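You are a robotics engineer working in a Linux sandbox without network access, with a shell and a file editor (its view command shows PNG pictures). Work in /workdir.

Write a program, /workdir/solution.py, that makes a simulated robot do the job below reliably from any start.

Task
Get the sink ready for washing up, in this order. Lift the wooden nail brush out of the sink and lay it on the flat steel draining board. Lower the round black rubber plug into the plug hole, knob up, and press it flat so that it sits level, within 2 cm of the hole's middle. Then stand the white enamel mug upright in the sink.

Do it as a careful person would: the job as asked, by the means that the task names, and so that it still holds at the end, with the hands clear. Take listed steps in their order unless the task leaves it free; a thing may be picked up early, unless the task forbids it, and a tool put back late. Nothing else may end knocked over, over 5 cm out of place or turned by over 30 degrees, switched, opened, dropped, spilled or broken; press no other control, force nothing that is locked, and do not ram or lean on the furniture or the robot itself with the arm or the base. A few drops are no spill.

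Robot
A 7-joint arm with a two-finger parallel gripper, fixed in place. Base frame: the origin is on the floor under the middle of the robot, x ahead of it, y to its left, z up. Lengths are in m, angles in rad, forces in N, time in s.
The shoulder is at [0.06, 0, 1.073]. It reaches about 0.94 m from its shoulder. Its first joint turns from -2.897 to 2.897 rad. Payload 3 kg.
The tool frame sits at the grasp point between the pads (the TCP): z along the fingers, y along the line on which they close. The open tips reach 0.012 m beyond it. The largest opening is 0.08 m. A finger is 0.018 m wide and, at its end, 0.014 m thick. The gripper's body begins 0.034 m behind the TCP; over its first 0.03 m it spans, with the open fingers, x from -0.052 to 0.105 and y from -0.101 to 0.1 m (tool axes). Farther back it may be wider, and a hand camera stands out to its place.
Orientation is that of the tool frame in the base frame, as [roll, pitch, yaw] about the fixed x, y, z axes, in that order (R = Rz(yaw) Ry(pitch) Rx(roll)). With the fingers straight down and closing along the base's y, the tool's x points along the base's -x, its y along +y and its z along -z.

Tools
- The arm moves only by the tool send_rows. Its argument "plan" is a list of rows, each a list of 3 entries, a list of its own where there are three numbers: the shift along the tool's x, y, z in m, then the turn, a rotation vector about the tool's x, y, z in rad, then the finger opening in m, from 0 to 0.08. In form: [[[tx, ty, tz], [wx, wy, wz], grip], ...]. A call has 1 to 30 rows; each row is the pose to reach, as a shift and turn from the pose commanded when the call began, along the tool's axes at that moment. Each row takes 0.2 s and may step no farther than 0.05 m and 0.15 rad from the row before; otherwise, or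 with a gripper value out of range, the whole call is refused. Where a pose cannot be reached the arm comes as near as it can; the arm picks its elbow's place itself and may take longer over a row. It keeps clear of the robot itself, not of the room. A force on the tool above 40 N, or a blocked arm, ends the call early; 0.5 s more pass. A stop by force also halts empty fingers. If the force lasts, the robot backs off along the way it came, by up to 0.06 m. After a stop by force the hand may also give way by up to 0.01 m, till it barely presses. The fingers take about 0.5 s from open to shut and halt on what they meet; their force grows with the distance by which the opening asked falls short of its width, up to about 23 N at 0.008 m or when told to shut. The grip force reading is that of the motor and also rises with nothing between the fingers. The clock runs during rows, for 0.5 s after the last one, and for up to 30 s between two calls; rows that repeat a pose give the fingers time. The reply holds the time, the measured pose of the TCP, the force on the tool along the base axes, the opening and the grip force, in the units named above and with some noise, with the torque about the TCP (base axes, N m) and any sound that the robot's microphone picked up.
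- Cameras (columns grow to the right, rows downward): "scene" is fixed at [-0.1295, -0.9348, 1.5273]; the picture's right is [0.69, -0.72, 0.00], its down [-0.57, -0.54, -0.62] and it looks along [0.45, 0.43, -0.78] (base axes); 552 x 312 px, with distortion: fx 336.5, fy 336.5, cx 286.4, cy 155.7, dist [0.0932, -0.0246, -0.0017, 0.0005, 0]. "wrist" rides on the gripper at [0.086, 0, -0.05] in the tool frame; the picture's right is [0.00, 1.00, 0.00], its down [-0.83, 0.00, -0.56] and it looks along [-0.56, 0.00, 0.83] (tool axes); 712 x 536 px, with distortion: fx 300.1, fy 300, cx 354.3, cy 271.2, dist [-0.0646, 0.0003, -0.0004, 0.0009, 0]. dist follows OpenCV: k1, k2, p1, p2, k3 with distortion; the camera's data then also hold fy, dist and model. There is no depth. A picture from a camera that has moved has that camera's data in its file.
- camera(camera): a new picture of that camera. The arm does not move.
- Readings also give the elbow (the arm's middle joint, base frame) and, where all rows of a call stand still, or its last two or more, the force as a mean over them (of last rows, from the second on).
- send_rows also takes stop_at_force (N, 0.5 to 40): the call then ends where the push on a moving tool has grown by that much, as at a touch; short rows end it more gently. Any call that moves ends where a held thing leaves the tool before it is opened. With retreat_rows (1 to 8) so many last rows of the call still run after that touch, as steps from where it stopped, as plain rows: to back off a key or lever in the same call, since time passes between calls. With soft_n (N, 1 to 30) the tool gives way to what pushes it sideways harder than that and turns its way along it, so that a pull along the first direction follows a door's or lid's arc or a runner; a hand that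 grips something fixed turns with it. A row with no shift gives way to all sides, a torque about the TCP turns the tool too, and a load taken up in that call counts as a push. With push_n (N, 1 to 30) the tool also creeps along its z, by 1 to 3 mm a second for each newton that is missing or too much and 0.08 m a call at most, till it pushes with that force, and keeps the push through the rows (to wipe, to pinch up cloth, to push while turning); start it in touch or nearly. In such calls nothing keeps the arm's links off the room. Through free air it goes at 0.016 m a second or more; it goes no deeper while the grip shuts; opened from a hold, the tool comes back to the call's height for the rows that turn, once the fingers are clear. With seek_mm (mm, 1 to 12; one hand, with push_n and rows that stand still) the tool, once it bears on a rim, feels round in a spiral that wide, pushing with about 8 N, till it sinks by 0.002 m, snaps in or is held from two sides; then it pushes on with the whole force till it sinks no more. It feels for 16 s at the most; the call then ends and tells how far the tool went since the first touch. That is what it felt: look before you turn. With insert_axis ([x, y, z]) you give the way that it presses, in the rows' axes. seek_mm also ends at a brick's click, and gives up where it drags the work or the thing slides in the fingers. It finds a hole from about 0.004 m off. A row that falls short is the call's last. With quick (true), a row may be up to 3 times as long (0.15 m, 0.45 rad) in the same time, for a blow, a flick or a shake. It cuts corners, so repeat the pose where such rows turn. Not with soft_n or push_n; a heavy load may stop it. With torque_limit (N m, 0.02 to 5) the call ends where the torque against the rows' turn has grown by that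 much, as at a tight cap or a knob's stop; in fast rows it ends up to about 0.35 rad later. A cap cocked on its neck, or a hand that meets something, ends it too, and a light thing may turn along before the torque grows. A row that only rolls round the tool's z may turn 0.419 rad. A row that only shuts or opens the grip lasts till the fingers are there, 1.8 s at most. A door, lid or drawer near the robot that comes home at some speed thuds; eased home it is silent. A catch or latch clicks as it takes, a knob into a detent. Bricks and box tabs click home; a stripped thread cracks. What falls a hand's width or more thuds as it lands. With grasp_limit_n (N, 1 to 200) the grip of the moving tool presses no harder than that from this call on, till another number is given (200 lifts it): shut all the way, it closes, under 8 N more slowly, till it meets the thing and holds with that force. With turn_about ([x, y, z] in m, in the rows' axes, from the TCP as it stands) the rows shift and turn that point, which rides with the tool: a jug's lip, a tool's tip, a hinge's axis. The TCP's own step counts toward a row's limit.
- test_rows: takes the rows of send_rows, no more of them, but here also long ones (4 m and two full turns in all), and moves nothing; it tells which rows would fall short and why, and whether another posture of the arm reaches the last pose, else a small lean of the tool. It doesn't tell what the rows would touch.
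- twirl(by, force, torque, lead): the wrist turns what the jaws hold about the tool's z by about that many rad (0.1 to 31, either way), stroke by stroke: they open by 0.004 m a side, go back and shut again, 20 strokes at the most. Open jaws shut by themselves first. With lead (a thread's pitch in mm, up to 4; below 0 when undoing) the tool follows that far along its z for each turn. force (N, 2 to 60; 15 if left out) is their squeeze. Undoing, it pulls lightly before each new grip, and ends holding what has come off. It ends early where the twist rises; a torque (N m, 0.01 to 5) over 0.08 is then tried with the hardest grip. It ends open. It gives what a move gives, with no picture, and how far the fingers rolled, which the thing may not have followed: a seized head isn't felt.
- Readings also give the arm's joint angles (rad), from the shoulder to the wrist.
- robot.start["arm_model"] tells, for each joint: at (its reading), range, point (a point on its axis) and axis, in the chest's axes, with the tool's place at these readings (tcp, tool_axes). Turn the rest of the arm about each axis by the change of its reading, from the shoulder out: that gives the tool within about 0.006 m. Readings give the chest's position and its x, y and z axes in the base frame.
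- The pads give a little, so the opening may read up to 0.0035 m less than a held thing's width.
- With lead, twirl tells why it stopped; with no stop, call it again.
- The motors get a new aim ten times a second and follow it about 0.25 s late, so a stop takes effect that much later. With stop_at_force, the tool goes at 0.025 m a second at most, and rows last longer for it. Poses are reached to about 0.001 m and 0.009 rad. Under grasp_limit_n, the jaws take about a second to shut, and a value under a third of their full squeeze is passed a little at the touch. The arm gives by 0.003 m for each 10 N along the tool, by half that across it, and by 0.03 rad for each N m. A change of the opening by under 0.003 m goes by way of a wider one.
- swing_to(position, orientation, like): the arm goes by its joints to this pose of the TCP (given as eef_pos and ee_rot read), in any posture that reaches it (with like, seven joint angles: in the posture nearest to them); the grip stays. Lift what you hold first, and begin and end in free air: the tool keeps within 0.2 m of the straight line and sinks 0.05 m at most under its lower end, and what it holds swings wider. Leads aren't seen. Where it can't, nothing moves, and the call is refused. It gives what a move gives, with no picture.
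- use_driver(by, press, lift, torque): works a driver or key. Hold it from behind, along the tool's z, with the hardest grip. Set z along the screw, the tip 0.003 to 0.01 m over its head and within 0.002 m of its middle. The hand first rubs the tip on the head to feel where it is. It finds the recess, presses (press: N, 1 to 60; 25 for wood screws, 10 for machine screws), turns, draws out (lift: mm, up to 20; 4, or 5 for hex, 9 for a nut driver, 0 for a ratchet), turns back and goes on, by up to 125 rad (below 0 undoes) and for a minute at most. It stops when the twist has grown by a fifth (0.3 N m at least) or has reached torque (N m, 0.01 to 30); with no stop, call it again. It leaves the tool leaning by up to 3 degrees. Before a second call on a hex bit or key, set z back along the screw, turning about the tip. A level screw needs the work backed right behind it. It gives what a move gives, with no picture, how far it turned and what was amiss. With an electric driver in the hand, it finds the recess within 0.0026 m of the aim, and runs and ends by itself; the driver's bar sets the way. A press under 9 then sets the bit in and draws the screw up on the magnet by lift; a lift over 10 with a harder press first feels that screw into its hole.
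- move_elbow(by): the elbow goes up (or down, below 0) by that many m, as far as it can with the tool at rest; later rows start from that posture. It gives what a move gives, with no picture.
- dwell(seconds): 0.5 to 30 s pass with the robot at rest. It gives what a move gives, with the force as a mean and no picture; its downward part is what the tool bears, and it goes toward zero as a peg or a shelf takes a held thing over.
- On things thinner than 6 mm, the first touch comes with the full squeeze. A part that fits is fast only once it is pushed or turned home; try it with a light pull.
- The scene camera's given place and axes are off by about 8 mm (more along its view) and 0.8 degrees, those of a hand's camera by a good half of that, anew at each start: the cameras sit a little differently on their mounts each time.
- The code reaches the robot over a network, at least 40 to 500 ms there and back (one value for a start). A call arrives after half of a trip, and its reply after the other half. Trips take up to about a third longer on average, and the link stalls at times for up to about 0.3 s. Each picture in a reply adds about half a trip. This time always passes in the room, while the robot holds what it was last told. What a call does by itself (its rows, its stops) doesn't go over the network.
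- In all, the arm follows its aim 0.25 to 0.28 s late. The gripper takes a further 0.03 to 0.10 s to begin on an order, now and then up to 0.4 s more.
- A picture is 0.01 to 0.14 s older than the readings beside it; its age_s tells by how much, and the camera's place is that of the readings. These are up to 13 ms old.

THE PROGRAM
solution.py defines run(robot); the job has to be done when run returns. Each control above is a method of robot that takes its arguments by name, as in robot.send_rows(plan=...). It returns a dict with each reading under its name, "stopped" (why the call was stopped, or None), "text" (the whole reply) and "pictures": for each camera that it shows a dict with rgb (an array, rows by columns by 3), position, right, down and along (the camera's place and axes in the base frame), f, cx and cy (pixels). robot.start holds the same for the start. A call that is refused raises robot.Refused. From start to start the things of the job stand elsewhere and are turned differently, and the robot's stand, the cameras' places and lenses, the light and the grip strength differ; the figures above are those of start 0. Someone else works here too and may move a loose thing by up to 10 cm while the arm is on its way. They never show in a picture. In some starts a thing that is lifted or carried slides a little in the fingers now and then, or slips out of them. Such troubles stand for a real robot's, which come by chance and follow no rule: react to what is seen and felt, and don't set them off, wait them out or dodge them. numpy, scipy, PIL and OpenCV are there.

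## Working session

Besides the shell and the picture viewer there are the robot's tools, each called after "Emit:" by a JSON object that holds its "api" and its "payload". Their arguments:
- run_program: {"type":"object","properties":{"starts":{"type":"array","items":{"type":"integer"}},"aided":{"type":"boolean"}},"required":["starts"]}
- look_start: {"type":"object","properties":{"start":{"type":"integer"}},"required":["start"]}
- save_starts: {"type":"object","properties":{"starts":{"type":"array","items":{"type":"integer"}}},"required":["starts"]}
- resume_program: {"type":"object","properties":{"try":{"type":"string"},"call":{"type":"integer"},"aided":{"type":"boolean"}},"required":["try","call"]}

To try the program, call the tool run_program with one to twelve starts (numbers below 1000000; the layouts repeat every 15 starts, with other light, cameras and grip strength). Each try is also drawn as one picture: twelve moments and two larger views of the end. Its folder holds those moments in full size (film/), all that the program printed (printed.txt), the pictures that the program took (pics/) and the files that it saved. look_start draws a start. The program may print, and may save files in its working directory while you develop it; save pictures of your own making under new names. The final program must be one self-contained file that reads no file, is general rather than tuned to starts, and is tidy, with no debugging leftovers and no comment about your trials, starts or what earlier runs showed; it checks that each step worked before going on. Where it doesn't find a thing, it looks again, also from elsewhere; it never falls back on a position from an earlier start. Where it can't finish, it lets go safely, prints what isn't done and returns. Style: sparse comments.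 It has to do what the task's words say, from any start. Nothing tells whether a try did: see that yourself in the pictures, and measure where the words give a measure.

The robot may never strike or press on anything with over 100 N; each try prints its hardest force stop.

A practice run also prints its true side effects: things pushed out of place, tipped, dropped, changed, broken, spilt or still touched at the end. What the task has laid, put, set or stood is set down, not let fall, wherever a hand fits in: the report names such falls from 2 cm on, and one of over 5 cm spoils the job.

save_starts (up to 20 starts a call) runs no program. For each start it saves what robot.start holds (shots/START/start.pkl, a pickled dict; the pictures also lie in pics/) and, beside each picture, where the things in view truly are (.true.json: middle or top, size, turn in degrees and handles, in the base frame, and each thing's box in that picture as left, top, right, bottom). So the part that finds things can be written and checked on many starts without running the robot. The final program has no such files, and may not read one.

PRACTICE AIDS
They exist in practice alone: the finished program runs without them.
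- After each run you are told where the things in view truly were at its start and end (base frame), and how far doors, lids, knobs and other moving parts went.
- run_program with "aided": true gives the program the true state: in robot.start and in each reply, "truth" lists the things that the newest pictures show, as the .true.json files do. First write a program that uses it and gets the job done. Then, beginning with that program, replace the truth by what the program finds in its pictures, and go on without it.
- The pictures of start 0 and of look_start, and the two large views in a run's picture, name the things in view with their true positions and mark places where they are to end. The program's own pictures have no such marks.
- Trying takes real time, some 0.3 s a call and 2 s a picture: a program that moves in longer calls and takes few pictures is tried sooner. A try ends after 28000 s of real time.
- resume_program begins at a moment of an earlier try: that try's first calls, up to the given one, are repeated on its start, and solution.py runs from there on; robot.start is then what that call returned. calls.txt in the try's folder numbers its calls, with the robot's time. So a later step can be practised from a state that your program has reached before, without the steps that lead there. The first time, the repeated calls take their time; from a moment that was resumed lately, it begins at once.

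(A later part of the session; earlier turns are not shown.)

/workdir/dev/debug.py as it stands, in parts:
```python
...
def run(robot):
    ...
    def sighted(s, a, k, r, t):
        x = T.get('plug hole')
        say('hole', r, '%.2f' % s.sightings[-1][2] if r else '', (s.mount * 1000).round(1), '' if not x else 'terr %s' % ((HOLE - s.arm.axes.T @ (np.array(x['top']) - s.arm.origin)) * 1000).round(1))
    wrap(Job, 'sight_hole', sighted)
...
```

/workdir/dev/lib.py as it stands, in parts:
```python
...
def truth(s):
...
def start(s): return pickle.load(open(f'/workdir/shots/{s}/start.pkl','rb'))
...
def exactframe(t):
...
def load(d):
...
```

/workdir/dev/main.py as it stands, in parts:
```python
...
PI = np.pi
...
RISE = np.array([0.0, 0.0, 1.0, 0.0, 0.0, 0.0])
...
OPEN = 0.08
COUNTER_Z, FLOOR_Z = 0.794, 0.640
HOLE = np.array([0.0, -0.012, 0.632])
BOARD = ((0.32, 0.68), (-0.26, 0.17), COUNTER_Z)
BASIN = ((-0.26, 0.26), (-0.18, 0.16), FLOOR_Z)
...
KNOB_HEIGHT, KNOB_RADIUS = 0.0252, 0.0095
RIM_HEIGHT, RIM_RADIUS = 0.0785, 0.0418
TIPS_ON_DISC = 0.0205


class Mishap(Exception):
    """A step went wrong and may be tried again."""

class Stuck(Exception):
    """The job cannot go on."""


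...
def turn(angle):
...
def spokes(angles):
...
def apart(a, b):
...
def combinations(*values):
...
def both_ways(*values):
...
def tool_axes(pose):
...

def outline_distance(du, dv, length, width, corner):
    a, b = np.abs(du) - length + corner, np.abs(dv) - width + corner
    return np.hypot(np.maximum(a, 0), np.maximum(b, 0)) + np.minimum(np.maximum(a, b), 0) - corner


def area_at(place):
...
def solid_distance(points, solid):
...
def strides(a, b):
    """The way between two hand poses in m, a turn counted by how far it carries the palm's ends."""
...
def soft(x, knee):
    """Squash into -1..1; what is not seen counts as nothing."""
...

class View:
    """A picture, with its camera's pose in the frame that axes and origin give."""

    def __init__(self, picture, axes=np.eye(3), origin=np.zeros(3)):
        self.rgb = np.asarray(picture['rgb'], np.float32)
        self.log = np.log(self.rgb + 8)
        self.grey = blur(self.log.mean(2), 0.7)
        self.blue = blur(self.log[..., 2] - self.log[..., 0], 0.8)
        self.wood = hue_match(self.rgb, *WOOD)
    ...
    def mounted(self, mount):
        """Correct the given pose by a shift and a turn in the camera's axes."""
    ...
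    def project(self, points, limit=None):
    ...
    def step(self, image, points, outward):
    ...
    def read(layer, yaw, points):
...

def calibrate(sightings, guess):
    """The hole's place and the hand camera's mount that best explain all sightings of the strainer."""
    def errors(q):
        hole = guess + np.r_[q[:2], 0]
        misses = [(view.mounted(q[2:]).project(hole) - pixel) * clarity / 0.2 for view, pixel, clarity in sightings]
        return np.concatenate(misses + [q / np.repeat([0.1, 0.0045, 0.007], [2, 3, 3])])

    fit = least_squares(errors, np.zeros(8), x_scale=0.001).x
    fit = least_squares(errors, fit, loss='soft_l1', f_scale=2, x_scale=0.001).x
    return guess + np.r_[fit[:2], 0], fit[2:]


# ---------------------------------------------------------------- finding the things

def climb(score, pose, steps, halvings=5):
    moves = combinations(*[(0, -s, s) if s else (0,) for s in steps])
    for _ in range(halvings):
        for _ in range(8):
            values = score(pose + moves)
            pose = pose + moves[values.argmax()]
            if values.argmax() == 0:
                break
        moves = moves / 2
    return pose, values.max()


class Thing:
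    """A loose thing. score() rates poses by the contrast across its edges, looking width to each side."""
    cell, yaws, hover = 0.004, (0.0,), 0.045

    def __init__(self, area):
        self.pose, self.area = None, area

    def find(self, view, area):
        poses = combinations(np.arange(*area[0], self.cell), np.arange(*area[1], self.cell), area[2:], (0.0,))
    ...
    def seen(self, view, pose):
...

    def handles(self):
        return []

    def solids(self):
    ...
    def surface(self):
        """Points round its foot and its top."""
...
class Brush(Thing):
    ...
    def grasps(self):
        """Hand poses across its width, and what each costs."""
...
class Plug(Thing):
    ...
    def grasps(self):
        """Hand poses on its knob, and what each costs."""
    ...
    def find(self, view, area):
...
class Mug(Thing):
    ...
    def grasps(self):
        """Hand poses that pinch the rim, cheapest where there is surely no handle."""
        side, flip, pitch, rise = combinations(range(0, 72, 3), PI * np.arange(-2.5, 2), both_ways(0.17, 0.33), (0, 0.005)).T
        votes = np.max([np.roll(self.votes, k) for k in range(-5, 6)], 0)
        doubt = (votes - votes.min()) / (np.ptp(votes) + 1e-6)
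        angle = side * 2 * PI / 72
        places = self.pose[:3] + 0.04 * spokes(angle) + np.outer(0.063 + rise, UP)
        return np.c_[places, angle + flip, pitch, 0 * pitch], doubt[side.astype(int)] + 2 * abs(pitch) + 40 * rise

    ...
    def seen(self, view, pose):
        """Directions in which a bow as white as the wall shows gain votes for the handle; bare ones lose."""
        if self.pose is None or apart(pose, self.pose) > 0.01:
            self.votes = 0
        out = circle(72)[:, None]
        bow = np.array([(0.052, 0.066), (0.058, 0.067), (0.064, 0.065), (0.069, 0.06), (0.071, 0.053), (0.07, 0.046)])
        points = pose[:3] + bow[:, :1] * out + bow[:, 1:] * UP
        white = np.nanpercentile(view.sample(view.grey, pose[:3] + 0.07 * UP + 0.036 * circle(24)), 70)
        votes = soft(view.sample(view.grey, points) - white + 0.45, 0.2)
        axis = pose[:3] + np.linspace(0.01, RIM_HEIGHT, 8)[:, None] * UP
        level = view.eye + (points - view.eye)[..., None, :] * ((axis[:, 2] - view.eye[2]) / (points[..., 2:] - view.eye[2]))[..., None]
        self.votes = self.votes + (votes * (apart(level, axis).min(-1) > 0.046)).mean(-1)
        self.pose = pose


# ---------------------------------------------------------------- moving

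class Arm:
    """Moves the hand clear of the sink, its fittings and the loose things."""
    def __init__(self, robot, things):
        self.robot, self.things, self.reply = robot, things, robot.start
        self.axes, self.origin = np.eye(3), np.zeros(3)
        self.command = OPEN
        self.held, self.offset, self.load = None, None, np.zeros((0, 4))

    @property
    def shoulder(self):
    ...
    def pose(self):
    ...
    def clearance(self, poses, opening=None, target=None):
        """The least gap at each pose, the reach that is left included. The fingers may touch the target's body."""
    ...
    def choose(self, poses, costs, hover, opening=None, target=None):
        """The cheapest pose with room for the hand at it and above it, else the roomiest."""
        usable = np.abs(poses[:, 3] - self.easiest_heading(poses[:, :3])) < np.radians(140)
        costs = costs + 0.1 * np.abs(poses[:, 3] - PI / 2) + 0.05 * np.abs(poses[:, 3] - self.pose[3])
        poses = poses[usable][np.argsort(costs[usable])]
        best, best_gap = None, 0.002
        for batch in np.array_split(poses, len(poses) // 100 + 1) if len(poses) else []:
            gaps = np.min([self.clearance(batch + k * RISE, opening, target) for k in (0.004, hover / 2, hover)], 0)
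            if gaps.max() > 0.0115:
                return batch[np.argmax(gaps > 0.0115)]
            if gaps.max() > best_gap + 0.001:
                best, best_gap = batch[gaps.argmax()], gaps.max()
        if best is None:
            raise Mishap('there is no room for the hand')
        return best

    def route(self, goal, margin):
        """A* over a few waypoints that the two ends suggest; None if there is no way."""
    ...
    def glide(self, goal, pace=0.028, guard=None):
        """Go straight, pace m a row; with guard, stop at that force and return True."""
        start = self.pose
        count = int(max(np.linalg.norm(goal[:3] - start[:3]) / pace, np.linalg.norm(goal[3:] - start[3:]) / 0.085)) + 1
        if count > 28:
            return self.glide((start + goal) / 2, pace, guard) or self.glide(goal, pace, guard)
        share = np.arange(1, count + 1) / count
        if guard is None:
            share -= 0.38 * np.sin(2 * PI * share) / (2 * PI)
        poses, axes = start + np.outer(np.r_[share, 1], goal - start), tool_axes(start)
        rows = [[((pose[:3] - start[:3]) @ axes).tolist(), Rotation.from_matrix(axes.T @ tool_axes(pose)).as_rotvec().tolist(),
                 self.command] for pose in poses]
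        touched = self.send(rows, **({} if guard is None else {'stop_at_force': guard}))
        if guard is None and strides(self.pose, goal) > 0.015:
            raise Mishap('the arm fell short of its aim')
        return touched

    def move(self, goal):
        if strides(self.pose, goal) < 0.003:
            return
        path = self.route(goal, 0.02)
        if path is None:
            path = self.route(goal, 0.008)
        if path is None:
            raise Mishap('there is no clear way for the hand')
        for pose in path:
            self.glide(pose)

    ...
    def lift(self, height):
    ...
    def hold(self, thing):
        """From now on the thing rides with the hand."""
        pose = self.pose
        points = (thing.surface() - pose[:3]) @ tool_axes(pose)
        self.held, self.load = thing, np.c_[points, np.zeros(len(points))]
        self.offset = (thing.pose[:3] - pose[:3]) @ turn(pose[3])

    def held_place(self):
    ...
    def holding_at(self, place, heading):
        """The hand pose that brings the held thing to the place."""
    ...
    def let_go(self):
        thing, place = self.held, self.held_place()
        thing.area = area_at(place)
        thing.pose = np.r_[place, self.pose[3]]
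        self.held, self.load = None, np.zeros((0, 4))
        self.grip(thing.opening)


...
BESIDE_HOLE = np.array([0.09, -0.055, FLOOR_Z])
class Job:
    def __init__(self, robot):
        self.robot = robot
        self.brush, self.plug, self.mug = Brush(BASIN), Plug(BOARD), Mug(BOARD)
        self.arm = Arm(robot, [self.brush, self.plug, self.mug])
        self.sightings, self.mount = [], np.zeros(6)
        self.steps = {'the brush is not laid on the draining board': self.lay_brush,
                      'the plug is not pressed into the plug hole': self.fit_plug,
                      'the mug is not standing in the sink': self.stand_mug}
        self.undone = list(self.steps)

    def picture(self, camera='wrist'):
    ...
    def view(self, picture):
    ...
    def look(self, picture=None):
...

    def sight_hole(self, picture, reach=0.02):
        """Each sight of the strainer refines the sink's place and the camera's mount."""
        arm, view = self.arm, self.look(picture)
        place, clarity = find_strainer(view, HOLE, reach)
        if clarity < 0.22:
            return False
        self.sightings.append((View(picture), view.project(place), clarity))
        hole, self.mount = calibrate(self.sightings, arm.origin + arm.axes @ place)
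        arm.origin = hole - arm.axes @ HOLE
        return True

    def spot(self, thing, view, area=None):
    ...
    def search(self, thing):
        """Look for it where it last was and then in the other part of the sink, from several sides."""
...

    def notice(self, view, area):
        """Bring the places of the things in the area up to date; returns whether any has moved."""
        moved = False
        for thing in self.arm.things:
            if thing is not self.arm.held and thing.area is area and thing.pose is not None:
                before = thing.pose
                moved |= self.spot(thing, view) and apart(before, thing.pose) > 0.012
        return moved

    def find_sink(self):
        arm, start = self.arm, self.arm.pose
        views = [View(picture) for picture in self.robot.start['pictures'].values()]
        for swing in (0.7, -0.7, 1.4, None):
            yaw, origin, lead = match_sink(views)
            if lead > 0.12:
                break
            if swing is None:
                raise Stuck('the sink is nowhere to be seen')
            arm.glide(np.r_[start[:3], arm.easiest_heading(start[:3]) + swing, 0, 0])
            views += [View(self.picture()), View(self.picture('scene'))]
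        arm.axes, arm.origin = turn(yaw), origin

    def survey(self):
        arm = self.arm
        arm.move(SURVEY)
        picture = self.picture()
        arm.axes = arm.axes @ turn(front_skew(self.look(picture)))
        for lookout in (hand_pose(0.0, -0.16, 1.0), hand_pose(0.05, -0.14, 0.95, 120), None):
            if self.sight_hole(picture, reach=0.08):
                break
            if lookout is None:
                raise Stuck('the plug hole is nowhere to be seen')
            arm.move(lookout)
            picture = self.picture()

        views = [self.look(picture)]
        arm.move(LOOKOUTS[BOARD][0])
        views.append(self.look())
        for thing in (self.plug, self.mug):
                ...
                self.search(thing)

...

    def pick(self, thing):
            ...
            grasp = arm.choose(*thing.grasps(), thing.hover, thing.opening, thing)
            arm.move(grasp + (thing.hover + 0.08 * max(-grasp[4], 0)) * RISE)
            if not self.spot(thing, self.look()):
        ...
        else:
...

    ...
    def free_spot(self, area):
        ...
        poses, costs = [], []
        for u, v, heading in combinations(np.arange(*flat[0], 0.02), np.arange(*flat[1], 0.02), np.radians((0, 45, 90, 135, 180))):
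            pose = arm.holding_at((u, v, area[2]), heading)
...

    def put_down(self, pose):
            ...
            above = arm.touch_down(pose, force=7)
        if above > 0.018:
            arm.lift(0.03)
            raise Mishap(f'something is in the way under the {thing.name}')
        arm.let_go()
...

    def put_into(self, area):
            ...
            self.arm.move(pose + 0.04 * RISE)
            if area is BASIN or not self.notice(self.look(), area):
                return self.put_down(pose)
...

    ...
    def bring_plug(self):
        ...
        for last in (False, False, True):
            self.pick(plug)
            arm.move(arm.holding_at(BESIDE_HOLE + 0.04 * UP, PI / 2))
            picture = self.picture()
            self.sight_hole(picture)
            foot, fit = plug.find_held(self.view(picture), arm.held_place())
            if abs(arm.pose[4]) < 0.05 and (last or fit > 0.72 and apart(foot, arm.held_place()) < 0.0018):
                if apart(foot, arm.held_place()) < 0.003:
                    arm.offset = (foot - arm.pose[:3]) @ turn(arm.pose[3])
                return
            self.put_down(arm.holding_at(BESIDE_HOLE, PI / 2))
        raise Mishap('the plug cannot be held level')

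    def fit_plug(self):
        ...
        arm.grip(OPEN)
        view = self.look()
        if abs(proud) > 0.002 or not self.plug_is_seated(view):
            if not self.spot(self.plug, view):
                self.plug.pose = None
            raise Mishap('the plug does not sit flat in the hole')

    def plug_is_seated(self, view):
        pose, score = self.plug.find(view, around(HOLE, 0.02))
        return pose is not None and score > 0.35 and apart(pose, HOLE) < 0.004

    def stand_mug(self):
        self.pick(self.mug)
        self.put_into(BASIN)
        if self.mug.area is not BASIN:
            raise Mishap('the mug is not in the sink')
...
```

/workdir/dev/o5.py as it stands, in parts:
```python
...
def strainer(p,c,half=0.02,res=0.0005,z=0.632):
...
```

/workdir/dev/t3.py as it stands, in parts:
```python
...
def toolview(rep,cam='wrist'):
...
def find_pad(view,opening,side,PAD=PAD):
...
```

```bash
cd /workdir/dev; python3 - <<'E'
from t3 import *
data=pickle.load(open('/tmp/pads.pkl','rb'))
for d,v in data.items():
    P=[p for p in v[0] if p[1]>0.079]
    print(d[-8:],'lead first 8',[round(float(p[5]-p[6]),2) for p in P[:8]],'min all',round(float(min(p[5]-p[6] for p in P)),2))
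for s in range(40):
    st=lib.start(s);v=toolview(st)
    r=[find_pad(v,st['opening'],side,np.array([0.01,0.0086,-0.0052])) for side in(-1,1)]
    print(s,[(round(float(x[2]),2),round(float(x[3]-x[4]),2)) for x in r],end='; ')
E
```

```text
7_start0 lead first 8 [0.81, 0.68, 0.67, 0.67, 0.89, 0.8, 0.27, 0.85] min all 0.27
7_start5 lead first 8 [0.81, 0.73, 0.57, 0.58, 0.48, 0.78, 0.23, 0.89] min all 0.2
_start13 lead first 8 [0.7, 0.69, 0.58, 0.64, 0.55, 0.7, 0.14, 0.81] min all 0.14
_start14 lead first 8 [0.9, 0.69, 0.6, 0.66, 0.83, 0.81, 0.23, 0.89] min all 0.23
_start16 lead first 8 [0.66, 0.6, 0.5, 0.5, 0.7, 0.65, 0.21, 0.82] min all 0.21
_start17 lead first 8 [0.77, 0.62, 0.75, 0.57, 0.88, 0.59, 0.23, 0.92] min all 0.12
_start18 lead first 8 [0.68, 0.64, 0.45, 0.59, 0.56, 0.68, 0.23, 0.74] min all 0.12
_start19 lead first 8 [0.71, 0.51, 0.4, 0.54, 0.53, 0.56, 0.16, 0.76] min all 0.16
_start21 lead first 8 [0.81, 0.71, 0.6, 0.64, 0.86, 0.76, 0.33, 0.93] min all 0.33
_start22 lead first 8 [0.74, 0.63, 0.5, 0.5, 0.5, 0.48, 0.71, 0.55] min all 0.08
_start23 lead first 8 [0.85, 0.7, 0.48, 0.58, 0.44, 0.65, 0.2, 0.89] min all 0.2
_start24 lead first 8 [0.79, 0.53, 0.44, 0.47, 0.58, 0.58, 0.23, 0.71] min all 0.23
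_start25 lead first 8 [0.76, 0.64, 0.53, 0.55, 0.7, 0.67, 0.19, 0.78] min all 0.19
_start26 lead first 8 [0.71, 0.65, 0.44, 0.51, 0.5, 0.76, 0.16, 0.69] min all 0.16
0 [(1.09, 0.8), (1.02, 0.54)]; 1 [(1.15, 0.79), (1.06, 0.42)]; 2 [(1.13, 0.32), (1.14, 0.91)]; 3 [(1.12, 0.18), (1.17, 0.69)]; 4 [(1.17, 0.27), (1.18, 0.82)]; 5 [(1.16, 0.7), (1.12, 0.54)]; 6 [(1.07, 0.44), (1.12, 0.78)]; 7 [(1.07, 0.68), (1.03, 0.64)]; 8 [(1.16, 0.79), (1.14, 0.67)]; 9 [(1.13, 0.55), (1.13, 0.73)]; 10 [(1.17, 0.71), (1.14, 0.58)]; 11 [(1.16, 0.76), (1.04, 0.5)]; 12 [(1.12, 0.84), (1.02, 0.51)]; 13 [(1.13, 0.46), (1.12, 0.79)]; 14 [(1.16, 0.73), (1.13, 0.56)]; 15 [(1.1, 0.9), (1.06, 0.48)]; 16 [(1.16, 0.61), (1.06, 0.34)]; 17 [(1.08, 0.74), (1.1, 0.64)]; 18 [(1.07, 0.43), (1.19, 0.73)]; 19 [(1.12, 0.45), (1.2, 0.8)]; 20 [(1.08, 0.42), (1.03, 0.69)]; 21 [(1.07, 0.37), (1.0, 0.41)]; 22 [(1.1, 0.5), (1.09, 0.69)]; 23 [(1.2, 0.83), (1.14, 0.68)]; 24 [(1.07, 0.48), (1.13, 0.83)]; 25 [(1.14, 0.59), (1.1, 0.58)]; 26 [(1.18, 0.89), (1.07, 0.49)]; 27 [(1.15, 0.54), (1.06, 0.43)]; 28 [(1.05, 0.48), (1.09, 0.83)]; 29 [(1.17, 0.78), (1.16, 0.64)]; 30 [(1.22, 0.78), (1.11, 0.54)]; 31 [(1.14, 0.65), (1.04, 0.21)]; 32 [(1.16, 0.59), (1.15, 0.72)]; 33 [(1.13, 0.49), (1.18, 0.77)]; 34 [(1.08, 0.51), (1.16, 0.83)]; 35 [(1.05, 0.8), (1.04, 0.4)]; 36 [(1.19, 0.33), (1.22, 0.87)]; 37 [(1.15, 0.79), (1.13, 0.68)]; 38 [(1.12, 0.71), (1.05, 0.58)]; 39 [(1.1, 0.46), (1.12, 0.87)]; 
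```

```bash
cd /workdir/dev; python3 - <<'E'
from t3 import *
L=pickle.load(open('/workdir/runs/008_start21/log.pkl','rb'))
class R: start=L[0][1]
arm=Arm(R,[]);arm.axes=L[11][2]['axes'];arm.origin=L[11][2]['origin']
print(arm.shoulder)
for z in (0.7049,0.68,0.671,0.665):
    print(z,arm.clearance(np.array([[0.09,-0.0541,z,PI/2,np.radians(-19),0]]),0.019))
print(arm.clearance(np.array([[0.14,0.0109,0.665,PI/2,np.radians(-19),0]]),0.019))
E
cd ..; sed -n 40,60p runs/008_start21/calls.txt; ls runs/008_start21/film
```

```text
[ 0.18825895 -0.63770296  1.0731    ]
0.7049 [0.02663087]
0.68 [0.00166557]
0.671 [-0.00735847]
0.665 [-0.01337464]
[0.01410296]
40 94.8 s send_rows
41 99.3 s send_rows
42 100.7 s send_rows
43 101.9 s send_rows
44 103.1 s send_rows
45 104.4 s send_rows
46 105.6 s send_rows
47 107.0 s send_rows
48 108.6 s send_rows
49 112.3 s send_rows
50 114.6 s send_rows
51 114.9 s camera
52 116.5 s send_rows
53 120.7 s send_rows
54 124.3 s send_rows
55 129.5 s send_rows
56 130.9 s send_rows
57 132.7 s send_rows
58 134.4 s send_rows
59 134.7 s camera
60 136.4 s send_rows
00_0s.png
01_22s.png
02_36s.png
03_60s.png
04_75s.png
05_95s.png
06_107s.png
07_133s.png
08_151s.png
09_182s.png
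10_204s.png
11_237s.png
```

```bash
cd /workdir; for s in 13 14 16 17 18 19 21 23 24 25 26; do echo "== $s"; grep -E "held|touch_down|route|recovered" runs/008_start$s/trace.txt | awk '{$1="";printf "%s |",$0}' | sed 's/touch_down above/td/g; s/  */ /g'; echo; done; grep -v glide runs/008_start16/trace.txt | sed -n 14,100p | cut -c1-130
```

```text
== 13
 route 0.02 3 cpu 0.8 | td 0.1 | td 0.1 | held [0.4 0.4 0. ] 0.99 terr [ 0.1 0.5 -0.3] tilt 0 | td 4.5 | td 0.2 | route 0.02 3 cpu 0.5 | route 0.02 2 cpu 1.3 | td 3.9 | td 3.1 |
== 14
 recovered | route 0.02 4 cpu 2.2 | td -0.2 | td 0.2 | held [-0.4 -0.4 0. ] 0.97 terr [ 0.2 -0. 1.2] tilt 2 | td 2.2 | td 0.1 | route 0.02 3 cpu 1.0 | td -0.1 |
== 16
 route 0.02 4 cpu 3.3 | td 0.2 | td 2.3 | held [0.6 1.1 0. ] 0.97 terr [ 0.2 1.7 -0.6] tilt 0 | td 0.0 | td 0.0 | held [ 0.7 -0.4 0. ] 0.95 terr [ 0.4 0.6 -0.5] tilt 0 | td 0.0 | td 0.3 | td 0.0 |
== 17
 route 0.02 3 cpu 0.9 | td -0.1 | td 0.2 | held [0.6 0.1 0. ] 0.97 terr [ 0.5 0.4 -0.5] tilt 0 | td 0.0 | td 0.0 | route 0.02 2 cpu 4.4 | td 0.3 |
== 18
 route 0.02 3 cpu 0.9 | td 0.0 | td 0.0 | held [-0.5 -0.6 0. ] 0.92 terr [-0.6 -0.3 0.2] tilt 0 | td 0.2 | td 0.2 | route 0.02 3 cpu 1.3 | td 0.1 |
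== 19
 td 0.1 | td 0.2 | held [ 0.1 -0.1 0. ] 0.84 terr [-0.2 -0.1 0.4] tilt 0 | td 0.1 | td 0.1 | route 0.02 2 cpu 1.6 | td 0.3 |
== 21
 route 0.02 3 cpu 6.1 | td 0.2 | td 2.5 | held [0.8 0.6 0. ] 1.10 terr [0.5 1.1 0. ] tilt 0 | td 0.5 | recovered | td 0.2 | held [0.5 0.7 0. ] 1.00 terr [0.4 0.7 0.2] tilt 0 | td 0.0 | td 0.0 | td -0.2 |
== 23
 td -0.3 | td 0.4 | held [-0.6 0.7 0. ] 0.96 terr [-0.4 -0. -0.1] tilt 1 | td -0.1 | td 0.1 | td 0.6 |
== 24
 route 0.02 4 cpu 3.7 | td -0.1 | td 0.3 | held [-0.8 0.3 0. ] 0.89 terr [-0.7 0.4 0. ] tilt 0 | td 0.0 | td 0.1 | route 0.02 2 cpu 0.5 | td 0.1 |
== 25
 route 0.02 3 cpu 1.1 | td 1.9 | td 0.4 | held [0.9 1.1 0. ] 0.92 terr [ 0.9 0.3 -0.2] tilt 0 | td 0.0 | td 0.2 | route 0.02 3 cpu 0.6 | td 0.1 |
== 26
 td 0.0 | td 0.1 | route 0.02 3 cpu 1.3 | held [-0.1 0.2 0. ] 0.86 terr [-0.6 0.8 0. ] tilt 1 | td -0.2 | td 0.2 | route 0.02 3 cpu 0.5 | td -0.1 |
  33.0 pic 5
  33.0 hole True 0.41 [ 0.7 -1.1  2.3 -1.8  0.7 -3.6] terr [ 1.4 -0.2  0. ]
  33.0 find brush [-0.0026, 0.0014, 0.64, 0.4] 0.81 terr [-1.8  1.2] tilt 0 cpu 0.2
  34.8 grip 0.08 0.0803 0.1
  34.8 choose [-0.0026, 0.0014, 0.665, 180.4, 9.7, 0.0] cpu 0.0
  36.6 pic 6
  36.6 find brush [0.0, 0.0005, 0.64, 0.0] 0.82 terr [0.8 0.3] tilt 0 cpu 0.2
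  36.6 choose [0.0, 0.0005, 0.665, 180.0, 9.7, 0.0] cpu 0.0
  38.4 grip 0.068 0.0678 0.0
  44.5 grip 0.0 0.0356 43.1
  46.1 choose [0.566, -0.0922, 0.8184, 90.0, 9.8, 0.0] cpu 0.0
  46.1 route 0.02 4 cpu 3.3
  61.0 pic 7
  61.0 find plug [0.4408, -0.1315, 0.794, 0.0] 0.66 terr [-0.8  1.6] tilt 0 cpu 0.3
  61.0 find mug [0.5096, -0.075, 0.794, 0.0] 0.04 terr [  57.  -107.9] tilt 0 cpu 0.1
  66.8 touch_down above 0.2
  68.1 grip 0.068 0.0678 0.1
  70.9 grip 0.08 0.0793 0.1
  70.9 pic 8
  70.9 find brush [0.5661, -0.0911, 0.794, 89.6] 0.80 terr [ 0.5 -0.1] tilt 0 cpu 0.1
  72.4 grip 0.08 0.0793 0.0
  72.4 choose [0.4408, -0.1315, 0.8145, 90.0, 0.0, 0.0] cpu 0.0
  74.4 pic 9
  74.4 find plug [0.3511, -0.159, 0.794, 0.0] 0.22 terr [-141.4  -99.1] tilt 0 cpu 0.2
  76.0 grip 0.08 0.0793 0.0
  78.5 pic 10
  78.5 find plug [0.4939, -0.06, 0.794, 0.0] 1.07 terr [ 1.3 -0.1] tilt 0 cpu 0.6
  78.5 choose [0.4939, -0.06, 0.8145, 105.0, -9.7, -0.0] cpu 0.0
  81.9 pic 11
  81.9 find plug [0.4933, -0.0589, 0.794, 0.0] 0.73 terr [0.7 1. ] tilt 0 cpu 0.2
  81.9 choose [0.4933, -0.0589, 0.8145, 90.0, -18.9, -0.0] cpu 0.0
  83.8 grip 0.032 0.0322 0.0
  95.7 touch_down above 2.3
 101.3 grip 0.0 0.0181 43.5
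 108.5 pic 12
 108.5 hole True 0.58 [ 0.6 -2.   2.3 -5.3  2.1 -9.6] terr [ 1.1 -0.1  0. ]
 108.5 held [0.6 1.1 0. ] 0.97 terr [ 0.2  1.7 -0.6] tilt 0
 114.0 touch_down above 0.0
 115.1 grip 0.032 0.0323 0.1
 118.3 grip 0.08 0.08 0.2
 118.3 pic 13
 118.3 find plug [0.0904, -0.0542, 0.64, 0.0] 0.95 terr [0.6 0.7] tilt 0 cpu 0.3
 120.2 grip 0.08 0.08 0.0
 120.2 choose [0.0904, -0.0542, 0.6605, 90.0, 0.0, 0.0] cpu 0.1
 122.0 pic 14
 122.0 find plug [0.0905, -0.0545, 0.64, 0.0] 0.98 terr [0.7 0.5] tilt 0 cpu 0.3
 122.0 choose [0.0905, -0.0545, 0.6605, 90.0, 0.0, 0.0] cpu 0.0
 124.0 grip 0.032 0.0315 0.1
 132.9 touch_down above 0.0
 138.5 grip 0.0 0.0187 42.4
 141.1 pic 15
 141.1 hole True 0.58 [ 0.5 -2.   2.3 -5.2  2.2 -9.3] terr [ 1.1 -0.1  0. ]
 141.1 held [ 0.7 -0.4  0. ] 0.95 terr [ 0.4  0.6 -0.5] tilt 0
 144.7 pic 16
 144.7 hole True 0.62 [ 0.2 -2.1  2.  -5.8  3.2 -9.4] terr [1. 0. 0.]
 154.0 touch_down above 0.0
 155.3 grip 0.032 0.0327 0.0
 157.8 touch_down above 0.3
 161.4 grip 0.08 0.08 0.1
 161.4 pic 17
 161.4 find plug [-0.0001, -0.0115, 0.632, 0.0] 0.90 terr [0.9 0.5] tilt 0 cpu 0.2
 163.2 grip 0.08 0.08 0.1
 163.2 choose [0.4819, 0.0056, 0.857, 45.0, 0.0, 0.0] cpu 0.0
 171.1 pic 18
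 171.1 find mug [0.4523, 0.0325, 0.794, 0.0] 0.58 terr [-0.8 -0.2] tilt 0 cpu 0.3
 171.1 choose [0.4805, 0.0042, 0.857, 45.0, 0.0, 0.0] cpu 0.0
 173.1 grip 0.034 0.0337 0.0
 178.1 grip 0.0 0.0033 43.4
 179.6 choose [0.1794, -0.0699, 0.7029, 90.0, -0.2, 0.0] cpu 0.1
 191.4 touch_down above 0.0
 192.7 grip 0.034 0.0342 0.1
 196.0 grip 0.08 0.0795 0.1
 196.0 pic 19
 196.0 find mug [0.1424, -0.0701, 0.64, 0.0] 0.53 terr [ 0.3 -0.6] tilt 0 cpu 0.3
 199.4 pic 20
 199.4 find mug [0.1424, -0.0699, 0.64, 0.0] 0.55 terr [ 0.3 -0.4] tilt 0 cpu 0.7
 199.4 pic 21
 199.4 find plug [0.002, -0.0155, 0.632, 0.0] 0.62 terr [ 3.  -3.5] tilt 0 cpu 0.2
 203.1 pic 22
 203.1 find plug [0.0032, -0.0159, 0.632, 0.0] 0.40 terr [ 4.3 -3.8] tilt 0 cpu 0.2
 206.3 pic 23
 206.3 find plug [0.0, -0.011, 0.632, 0.0] 0.83 terr [1. 1.] tilt 0 cpu 0.2
 212.6 pic 24
 212.6 find brush [0.5675, -0.0897, 0.794, 89.6] 0.89 terr [1.4 1.5] tilt 0 cpu 0.3
```

```bash
cd /workdir; python3 - <<'E'
p='dev/main.py'
s=open(p).read()
s=s.replace("RIM_HEIGHT, RIM_RADIUS = 0.0785, 0.0418\nTIPS_ON_DISC = 0.0205\n","RIM_HEIGHT, RIM_RADIUS = 0.0785, 0.0432\nTIPS_ON_DISC = 0.0205\nPAD_CORNER = np.array([0.01, 0.0086, -0.0052])\n")
a=s.index("def calibrate(");b=s.index("# ---------------------------------------------------------------- finding the things")
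c=s.index("def climb(");d=s.index("class Thing:")
climb=s[c:d]
s=s[:a]+'''def find_pad(view, pose, opening, side):
    """The corner of a finger's black pad, the pixel at which it shows, and how clearly."""
    axes, steps = tool_axes(pose), np.linspace(0.002, 0.014, 8)[:, None]
    corner = pose[:3] + axes @ ((PAD_CORNER + (0, opening / 2, 0)) * (1, side, 1))
    edges = corner + np.stack([steps * axes[:, 2], -steps * axes[:, 0]])
    outward = np.stack([side * axes[:, 1], -axes[:, 2]])[:, None]

    def score(shifts, width):
        contrast = soft(view.step(view.grey, edges + (shifts @ view.axes.T)[:, None, None], width * outward), 0.7).mean(-1)
        return contrast.min(-1) + contrast.mean(-1)

    shifts = combinations(*[np.arange(-0.018, 0.018, 0.001)] * 2, (0,))
    shift, clarity = climb(lambda s: score(s, 0.0005), shifts[score(shifts, 0.0015).argmax()], (0.0005, 0.0005, 0))
    return corner, view.project(corner + view.axes @ shift), clarity


def calibrate(pads, strainers, guess):
    """The hole's place and the hand camera's mount that best explain all sightings of the pads and the strainer."""
    def errors(q):
        hole, mount = guess + np.r_[q[:2], 0], q[2:]
        misses = [(view.mounted(mount).project(corner) - pixel) * 0.7 for view, corner, pixel in pads]
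        misses += [(view.mounted(mount).project(hole) - pixel) * clarity / 0.2 for view, pixel, clarity in strainers]
        return np.concatenate(misses + [q / (0.1, 0.1, 0.004, 0.004, 0.007, 0.007, 0.007, 0.007)])

    fit = least_squares(errors, np.zeros(8), x_scale=0.001).x
    fit = least_squares(errors, fit, loss='soft_l1', f_scale=2, x_scale=0.001).x
    return guess + np.r_[fit[:2], 0], fit[2:]


'''+s[b:c]+s[d:]
s=s.replace("class View:",climb+"class View:")
s=s.replace("self.sightings, self.mount = [], np.zeros(6)","self.pads, self.strainers, self.mount = [], [], np.zeros(6)")
s=s.replace('''        self.sightings.append((View(picture), view.project(place), clarity))
        hole, self.mount = calibrate(self.sightings, arm.origin + arm.axes @ place)''','''        self.strainers.append((View(picture), view.project(place), clarity))
        hole, self.mount = calibrate(self.pads, self.strainers, arm.origin + arm.axes @ place)''')
s=s.replace('''    def sight_hole(self''','''    def sight_pads(self, picture):
        """Where the open fingers show tells how the camera sits on its mount."""
        arm = self.arm
        for side in (-1, 1):
            corner, pixel, clarity = find_pad(self.view(picture), arm.pose, arm.reply['opening'], side)
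            if clarity > 0.7:
                self.pads.append((View(picture), arm.origin + arm.axes @ corner, pixel))
        self.mount = calibrate(self.pads, self.strainers, arm.origin + arm.axes @ HOLE)[1]

    def sight_hole(self''')
s=s.replace('''        picture = self.picture()
        arm.axes = arm.axes @ turn(front_skew''','''        picture = self.picture()
        self.sight_pads(picture)
        arm.axes = arm.axes @ turn(front_skew''')
s=s.replace("            self.put_down(arm.holding_at(BESIDE_HOLE, PI / 2))\n","            self.put_into(BASIN)\n")
s=s.replace('''        path = self.route(goal, 0.02)
        if path is None:
            path = self.route(goal, 0.008)
''','''        if self.clearance(goal[None])[0] < 0:
            raise Mishap('there is no room for the hand')
        path = self.route(goal, 0.02)
        if path is None:
            path = self.route(goal, 0.008)
''')
s=s.replace("apart(pose, HOLE) < 0.004","apart(pose, HOLE) < 0.006")
open(p,'w').write(s)
p='dev/debug.py'
s=open(p).read()
s=s.replace("s.sightings[-1][2]","s.strainers[-1][2]")
open(p,'w').write(s)
E
cat > dev/t6.py <<'E'
from t3 import *
import time
rng=np.random.default_rng(int(sys.argv[1]))
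def arm_for(s):
    st=lib.start(s);t=lib.truth(s);R,o=lib.exactframe(t)
    class Rb: start=st
    things=[Brush(BASIN),Plug(BOARD),Mug(BOARD)]
    arm=Arm(Rb,things);arm.axes,arm.origin=R,o
    def P(n,z):
        x=t[n];c=R.T@(np.array(x['centre'])-o);yaw=np.radians(x['yaw']-t['sink']['yaw'])
        if 'mug' in n: c=c-0.016*spokes(yaw)
        return np.r_[c[:2],z,yaw]
    things[0].pose=P('nail brush',FLOOR_Z);things[1].pose=P('sink plug',COUNTER_Z);things[2].pose=P('enamel mug',COUNTER_Z)
    things[2].votes=np.exp(-((((np.arange(72)*5-np.degrees(things[2].pose[3]))+180)%360-180)/10)**2)
    return arm,things
if __name__=='__main__':
  arms={}
  for s in range(15):
    try: arms[s]=arm_for(s)
    except KeyError as e: print('skip',s,e)
  for s,(a,t) in arms.items(): print(s,a.shoulder.round(2),[x.pose.round(3).tolist() for x in t[1:]])
  for k in range(3):
    res=[]
    for n in range(250):
        s=rng.choice(list(arms));arm,th=arms[s];x=th[k];old=x.pose
        x.pose=old+np.r_[rng.uniform(0.04,0.1)*spokes(rng.uniform(0,2*PI)),0]
        ok=k==0 or (0.33<x.pose[0]<0.66 and -0.24<x.pose[1]<0.13 and min(solid_distance(th[1].surface(),q).min() for q in th[2].solids())>0.005)
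        if ok:
            keep=[y.pose for y in th]
            for y in th[:k]: y.pose=None
            try:
                g=arm.choose(*x.grasps(),x.hover,x.opening,x);gap=arm.clearance(g[None]+0.004*RISE,x.opening,x)[0]
                hv=arm.clearance(g[None]+(x.hover+0.08*max(-g[4],0))*RISE,OPEN)[0]
            except Mishap: g,gap,hv=np.zeros(6),-1,1
            res.append((gap,abs(g[4])>0.01 or abs(g[5])>0.01,hv))
            if gap<0.005 or hv<0.002: print(x.name,s,x.pose.round(3),'gap',round(gap,4),'hover',round(hv,4),'d',apart(th[1].pose,th[2].pose).round(3) if k==1 else '')
            for y,p in zip(th,keep): y.pose=p
        x.pose=old
    res=np.array(res);print(th[k].name,len(res),'fail',(res[:,0]<0).mean(),'tight',(res[:,0]<0.0115).mean(),'lean',res[:,1].mean())
E
cd dev; time python3 t6.py 0
```

```text
0 [ 0.1  -0.64  1.07] [[0.441, -0.137, 0.794, 0.0], [0.579, -0.132, 0.794, 1.274]]
1 [ 0.1  -0.59  1.07] [[0.441, -0.136, 0.794, 0.0], [0.453, 0.03, 0.794, 3.438]]
2 [ 0.14 -0.59  1.07] [[0.492, -0.088, 0.794, 3.159], [0.623, -0.008, 0.794, 1.885]]
3 [ 0.14 -0.64  1.07] [[0.41, -0.154, 0.794, 3.142], [0.43, -0.019, 0.794, -1.1]]
4 [ 0.34 -0.59  1.07] [[0.442, -0.137, 0.794, 0.0], [0.602, 0.109, 0.794, -1.588]]
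5 [ 0.1  -0.67  1.07] [[0.441, -0.137, 0.794, 0.0], [0.532, -0.024, 0.794, 0.07]]
6 [ 0.19 -0.64  1.07] [[0.441, -0.137, 0.794, 0.0], [0.472, -0.046, 0.794, 1.466]]
7 [ 0.2  -0.62  1.07] [[0.441, -0.137, 0.794, 0.0], [0.482, -0.022, 0.794, 1.588]]
8 [ 0.2  -0.62  1.07] [[0.441, -0.137, 0.794, 0.0], [0.609, -0.18, 0.794, 3.56]]
9 [ 0.24 -0.69  1.07] [[0.441, -0.137, 0.794, 0.0], [0.407, 0.084, 0.794, 3.299]]
10 [ 0.15 -0.67  1.07] [[0.409, -0.089, 0.794, 0.0], [0.628, -0.115, 0.794, 3.368]]
11 [ 0.1  -0.59  1.07] [[0.543, -0.077, 0.794, 4.695], [0.413, -0.025, 0.794, 2.81]]
12 [ 0.05 -0.64  1.07] [[0.44, -0.137, 0.794, 0.0], [0.526, -0.009, 0.794, 3.875]]
13 [ 0.19 -0.64  1.07] [[0.441, -0.137, 0.794, 0.0], [0.596, 0.041, 0.794, 2.286]]
14 [ 0.1  -0.62  1.07] [[0.407, -0.171, 0.794, 3.142], [0.381, -0.063, 0.794, 2.548]]
brush 2 [0.038 0.035 0.64  0.   ] gap 0.0159 hover -0.0003 d 
brush 13 [0.046 0.059 0.64  0.   ] gap 0.0157 hover -0.0039 d 
brush 9 [0.035 0.034 0.64  0.   ] gap 0.0159 hover -0.0017 d 
brush 4 [0.052 0.055 0.64  0.   ] gap 0.0159 hover 0.0017 d 
brush 3 [0.043 0.049 0.64  0.   ] gap 0.0159 hover -0.0026 d 
brush 250 fail 0.0 tight 0.0 lean 0.42
plug 3 [ 0.435 -0.115  0.794  3.142] gap -1 hover 1 d 0.096
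plug 7 [ 0.475 -0.103  0.794  0.   ] gap -1 hover 1 d 0.081
plug 5 [ 0.51  -0.101  0.794  0.   ] gap 0.0039 hover 0.0335 d 0.08
plug 11 [ 0.479 -0.074  0.794  4.695] gap -1 hover 1 d 0.082
plug 0 [ 0.501 -0.119  0.794  0.   ] gap -1 hover 1 d 0.08
plug 12 [ 0.501 -0.095  0.794  0.   ] gap -1 hover 1 d 0.09
plug 12 [ 0.453 -0.065  0.794  0.   ] gap -1 hover 1 d 0.092
plug 219 fail 0.0273972602739726 tight 0.0502283105022831 lean 0.0821917808219178
mug 5 [0.578 0.053 0.794 0.07 ] gap -1 hover 1 d 
mug 12 [0.601 0.042 0.794 3.875] gap -1 hover 1 d 
mug 12 [0.551 0.085 0.794 3.875] gap -1 hover 1 d 
mug 200 fail 0.015 tight 0.02 lean 0.08
real	0m44.788s
user	0m38.414s
sys	0m0.639s
```

```bash
cd /workdir; python3 - <<'E'
p='dev/main.py'
s=open(p).read()
s=s.replace('''class Stuck(Exception):''','''class Cramped(Mishap):
    """There is no room for the hand."""


class Stuck(Exception):''')
s=s.replace("raise Mishap('there is no room for the hand')","raise Cramped('there is no room for the hand')")
s=s.replace('''def outline_distance(''','''def over(pose, height):
    """The pose raised by height, and by more where the hand leans towards its camera, to keep the view wide."""
    return pose + (height + 0.08 * np.maximum(-pose[..., 4:5], 0)) * RISE


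def outline_distance(''')
s=s.replace('''            gaps = np.min([self.clearance(batch + k * RISE, opening, target) for k in (0.004, hover / 2, hover)], 0)
''','''            gaps = np.min([self.clearance(batch + k * RISE, opening, target) for k in (0.004, hover / 2)]
                          + [self.clearance(over(batch, hover))], 0)
''')
s=s.replace("arm.move(grasp + (thing.hover + 0.08 * max(-grasp[4], 0)) * RISE)","arm.move(over(grasp, thing.hover))")
s=s.replace("combinations(range(0, 72, 3), PI * np.arange(-2.5, 2), both_ways(0.17, 0.33), (0, 0.005)).T","combinations(\n            range(0, 72, 3), PI * np.arange(-2.5, 2), both_ways(0.17, 0.33, 0.48), (0, 0.004, 0.008)).T")
s=s.replace('''        for u, v, heading in combinations(np.arange(*flat[0], 0.02), np.arange(*flat[1], 0.02), np.radians((0, 45, 90, 135, 180))):''','''        for u, v, heading in combinations(*[np.arange(*span, 0.02) for span in flat], np.arange(-1, 6) * PI / 4):''')
s=s.replace("self.route(goal, 0.02)","self.route(goal, 0.025)")
s=s.replace('''            self.pick(plug)
            arm.move(arm.holding_at(BESIDE''','''            try:
                self.pick(plug)
            except Cramped:
                if arm.held or apart(plug.pose, self.mug.pose) > 0.15:
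                    raise
                self.pick(self.mug)
                self.put_into(BOARD)
                self.pick(plug)
            arm.move(arm.holding_at(BESIDE''')
open(p,'w').write(s)
E
cd dev; sed -i 's/g\[None\]+(x.hover+0.08\*max(-g\[4\],0))\*RISE/over(g,x.hover)[None]/' t6.py; time python3 t6.py 0 | tail -n +16; grep -n "def pick" -A40 main.py
```

```text
brush 250 fail 0.0 tight 0.0 lean 0.416
plug 3 [ 0.435 -0.115  0.794  3.142] gap -1 hover 1 d 0.096
plug 7 [ 0.475 -0.103  0.794  0.   ] gap -1 hover 1 d 0.081
plug 5 [ 0.51  -0.101  0.794  0.   ] gap 0.0039 hover 0.0335 d 0.08
plug 11 [ 0.479 -0.074  0.794  4.695] gap -1 hover 1 d 0.082
plug 0 [ 0.501 -0.119  0.794  0.   ] gap -1 hover 1 d 0.08
plug 12 [ 0.501 -0.095  0.794  0.   ] gap -1 hover 1 d 0.09
plug 12 [ 0.453 -0.065  0.794  0.   ] gap -1 hover 1 d 0.092
plug 219 fail 0.0273972602739726 tight 0.0502283105022831 lean 0.0821917808219178
mug 200 fail 0.0 tight 0.02 lean 0.095
861:    def pick(self, thing):
862-        arm = self.arm
863-        if thing.pose is None:
864-            self.search(thing)
865-        arm.grip(OPEN)
866-        for _ in range(6):
867-            believed = thing.pose
868-            grasp = arm.choose(*thing.grasps(), thing.hover, thing.opening, thing)
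869-            arm.move(over(grasp, thing.hover))
870-            if not self.spot(thing, self.look()):
871-                self.search(thing)
872-            elif apart(thing.pose, believed) < 0.008 and abs(np.sin(thing.pose[3] - believed[3])) < 0.15:
873-                break
874-        else:
875-            raise Mishap(f'the {thing.name} does not stay in one place')
876-
877-        grasp = arm.choose(*thing.grasps(), thing.hover, thing.opening, thing)
878-        arm.grip(thing.opening)
879-        arm.move(grasp + thing.hover * RISE)
880-        if thing is self.plug:
881-            arm.settle(grasp + 0.025 * RISE)
882-            blocked = abs(arm.touch_down(grasp)) > 0.007
883-            arm.settle(arm.pose + 0.0015 * RISE)
884-        else:
885-            blocked = arm.glide(grasp, 0.004, guard=4) and arm.glide(grasp, 0.002, guard=4)
886-        if blocked:
887-            raise Mishap(f'the fingers met something on the way down to the {thing.name}')
888-        arm.grip(0.0)
889-        if not thing.widths[0] < arm.reply['opening'] < thing.widths[1]:
890-            raise Mishap(f'the fingers missed the {thing.name}')
891-
892-        if thing is not self.mug:
893-            across = spokes(arm.pose[3] + PI / 2)
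894-            thing.pose = np.r_[thing.pose[:3] - across * ((thing.pose[:3] - arm.pose[:3]) @ across), arm.pose[3]]
895-        arm.hold(thing)
896-        arm.lift(0.035)
897-
898-    def free_spot(self, area):
899-        """A hand pose that stands the held thing on the flat of the area, well away from the rest."""
900-        arm = self.arm
901-        flat, favourite = (BOARD_FLAT, (0.42, -0.04)) if area is BOARD else (BASIN_FLAT, (0.14, -0.04))
real	0m39.659s
user	0m37.240s
sys	0m1.490s
```

```bash
cd /workdir; python3 - <<'E'
p='dev/main.py'
s=open(p).read()
a=s.index("    def notice(");b=s.index("    def find_sink(")
s=s[:a]+'''    def notice(self, view, area, but):
        """Whether any other thing in the area shows in a new place."""
        moved = False
        for thing in self.arm.things:
            if thing is not but and thing.area is area and thing.pose is not None:
                pose, score = thing.find(view, area)
                if score > thing.sure and apart(pose, thing.pose) > 0.02:
                    thing.seen(view, pose)
                    moved = True
        return moved

'''+s[b:]
s=s.replace("not self.notice(self.look(), area):","not self.notice(self.look(), area, self.arm.held):")
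s=s.replace('''            if not self.spot(thing, self.look()):
                self.search(thing)
            elif apart(thing.pose, believed) < 0.008 and abs(np.sin(thing.pose[3] - believed[3])) < 0.15:
                break
''','''            view = self.look()
            if not self.spot(thing, view):
                self.search(thing)
            elif apart(thing.pose, believed) < 0.008 and abs(np.sin(thing.pose[3] - believed[3])) < 0.15:
                if not self.notice(view, thing.area, thing):
                    break
''')
s=s.replace('''    def handles(self):
        return []
''','''    def carried(self, place, turned):
        self.pose, self.area = np.r_[place, self.pose[3] + turned], area_at(place)

    def handles(self):
        return []
''')
s=s.replace('''        self.votes = self.votes + (votes * (apart(level, axis).min(-1) > 0.046)).mean(-1)
        self.pose = pose
''','''        self.votes = self.votes + (votes * (apart(level, axis).min(-1) > 0.046)).mean(-1)
        self.pose = pose

    def carried(self, place, turned):
        super().carried(place, 0)
        self.votes = np.roll(self.votes, round(turned / (2 * PI) * 72))
''')
s=s.replace('''        self.held, self.offset, self.load = None, None, np.zeros((0, 4))
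''','''        self.held, self.offset, self.heading, self.load = None, None, None, np.zeros((0, 4))
        self.chosen, self.shunned = None, []
''')
s=s.replace('''        self.offset = (thing.pose[:3] - pose[:3]) @ turn(pose[3])
''','''        self.offset, self.heading = (thing.pose[:3] - pose[:3]) @ turn(pose[3]), pose[3]
''')
s=s.replace('''        thing, place = self.held, self.held_place()
        thing.area = area_at(place)
        thing.pose = np.r_[place, self.pose[3]]
''','''        thing = self.held
        thing.carried(self.held_place(), self.pose[3] - self.heading)
''')
s=s.replace('''        poses = poses[usable][np.argsort(costs[usable])]
''','''        costs = costs + 0.6 * sum(strides(poses, pose) < 0.03 for pose in self.shunned)
        poses = poses[usable][np.argsort(costs[usable])]
''')
s=s.replace("self.chosen, self.shunned = None, []","self.shunned = []")
s=s.replace('''        if blocked:
            raise Mishap(f'the fingers met''','''        if blocked:
            arm.shunned.append(grasp)
            raise Mishap(f'the fingers met''')
s=s.replace('''        if guard is None and strides(self.pose, goal) > 0.015:
''','''        if guard is None and strides(self.pose, goal) > 0.015:
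            self.shunned.append(goal)
''')
s=s.replace('''        if above > 0.018:
            arm.lift(0.03)''','''        if above > 0.018:
            arm.shunned.append(pose)
            arm.lift(0.03)''')
s=s.replace("strides(poses, pose) < 0.03 for pose in self.shunned)","strides(poses, np.r_[pose[:2], 0, pose[3:]] + poses * RISE) < 0.03 for pose in self.shunned)")
open(p,'w').write(s)
E
grep -n "shunned" dev/main.py; cat dev/main.py dev/debug.py > solution.py
```

```text
563:        self.shunned = []
604:        costs = costs + 0.6 * sum(strides(poses, np.r_[pose[:2], 0, pose[3:]] + poses * RISE) < 0.03 for pose in self.shunned)
683:            self.shunned.append(goal)
900:            arm.shunned.append(grasp)
936:            arm.shunned.append(pose)
```

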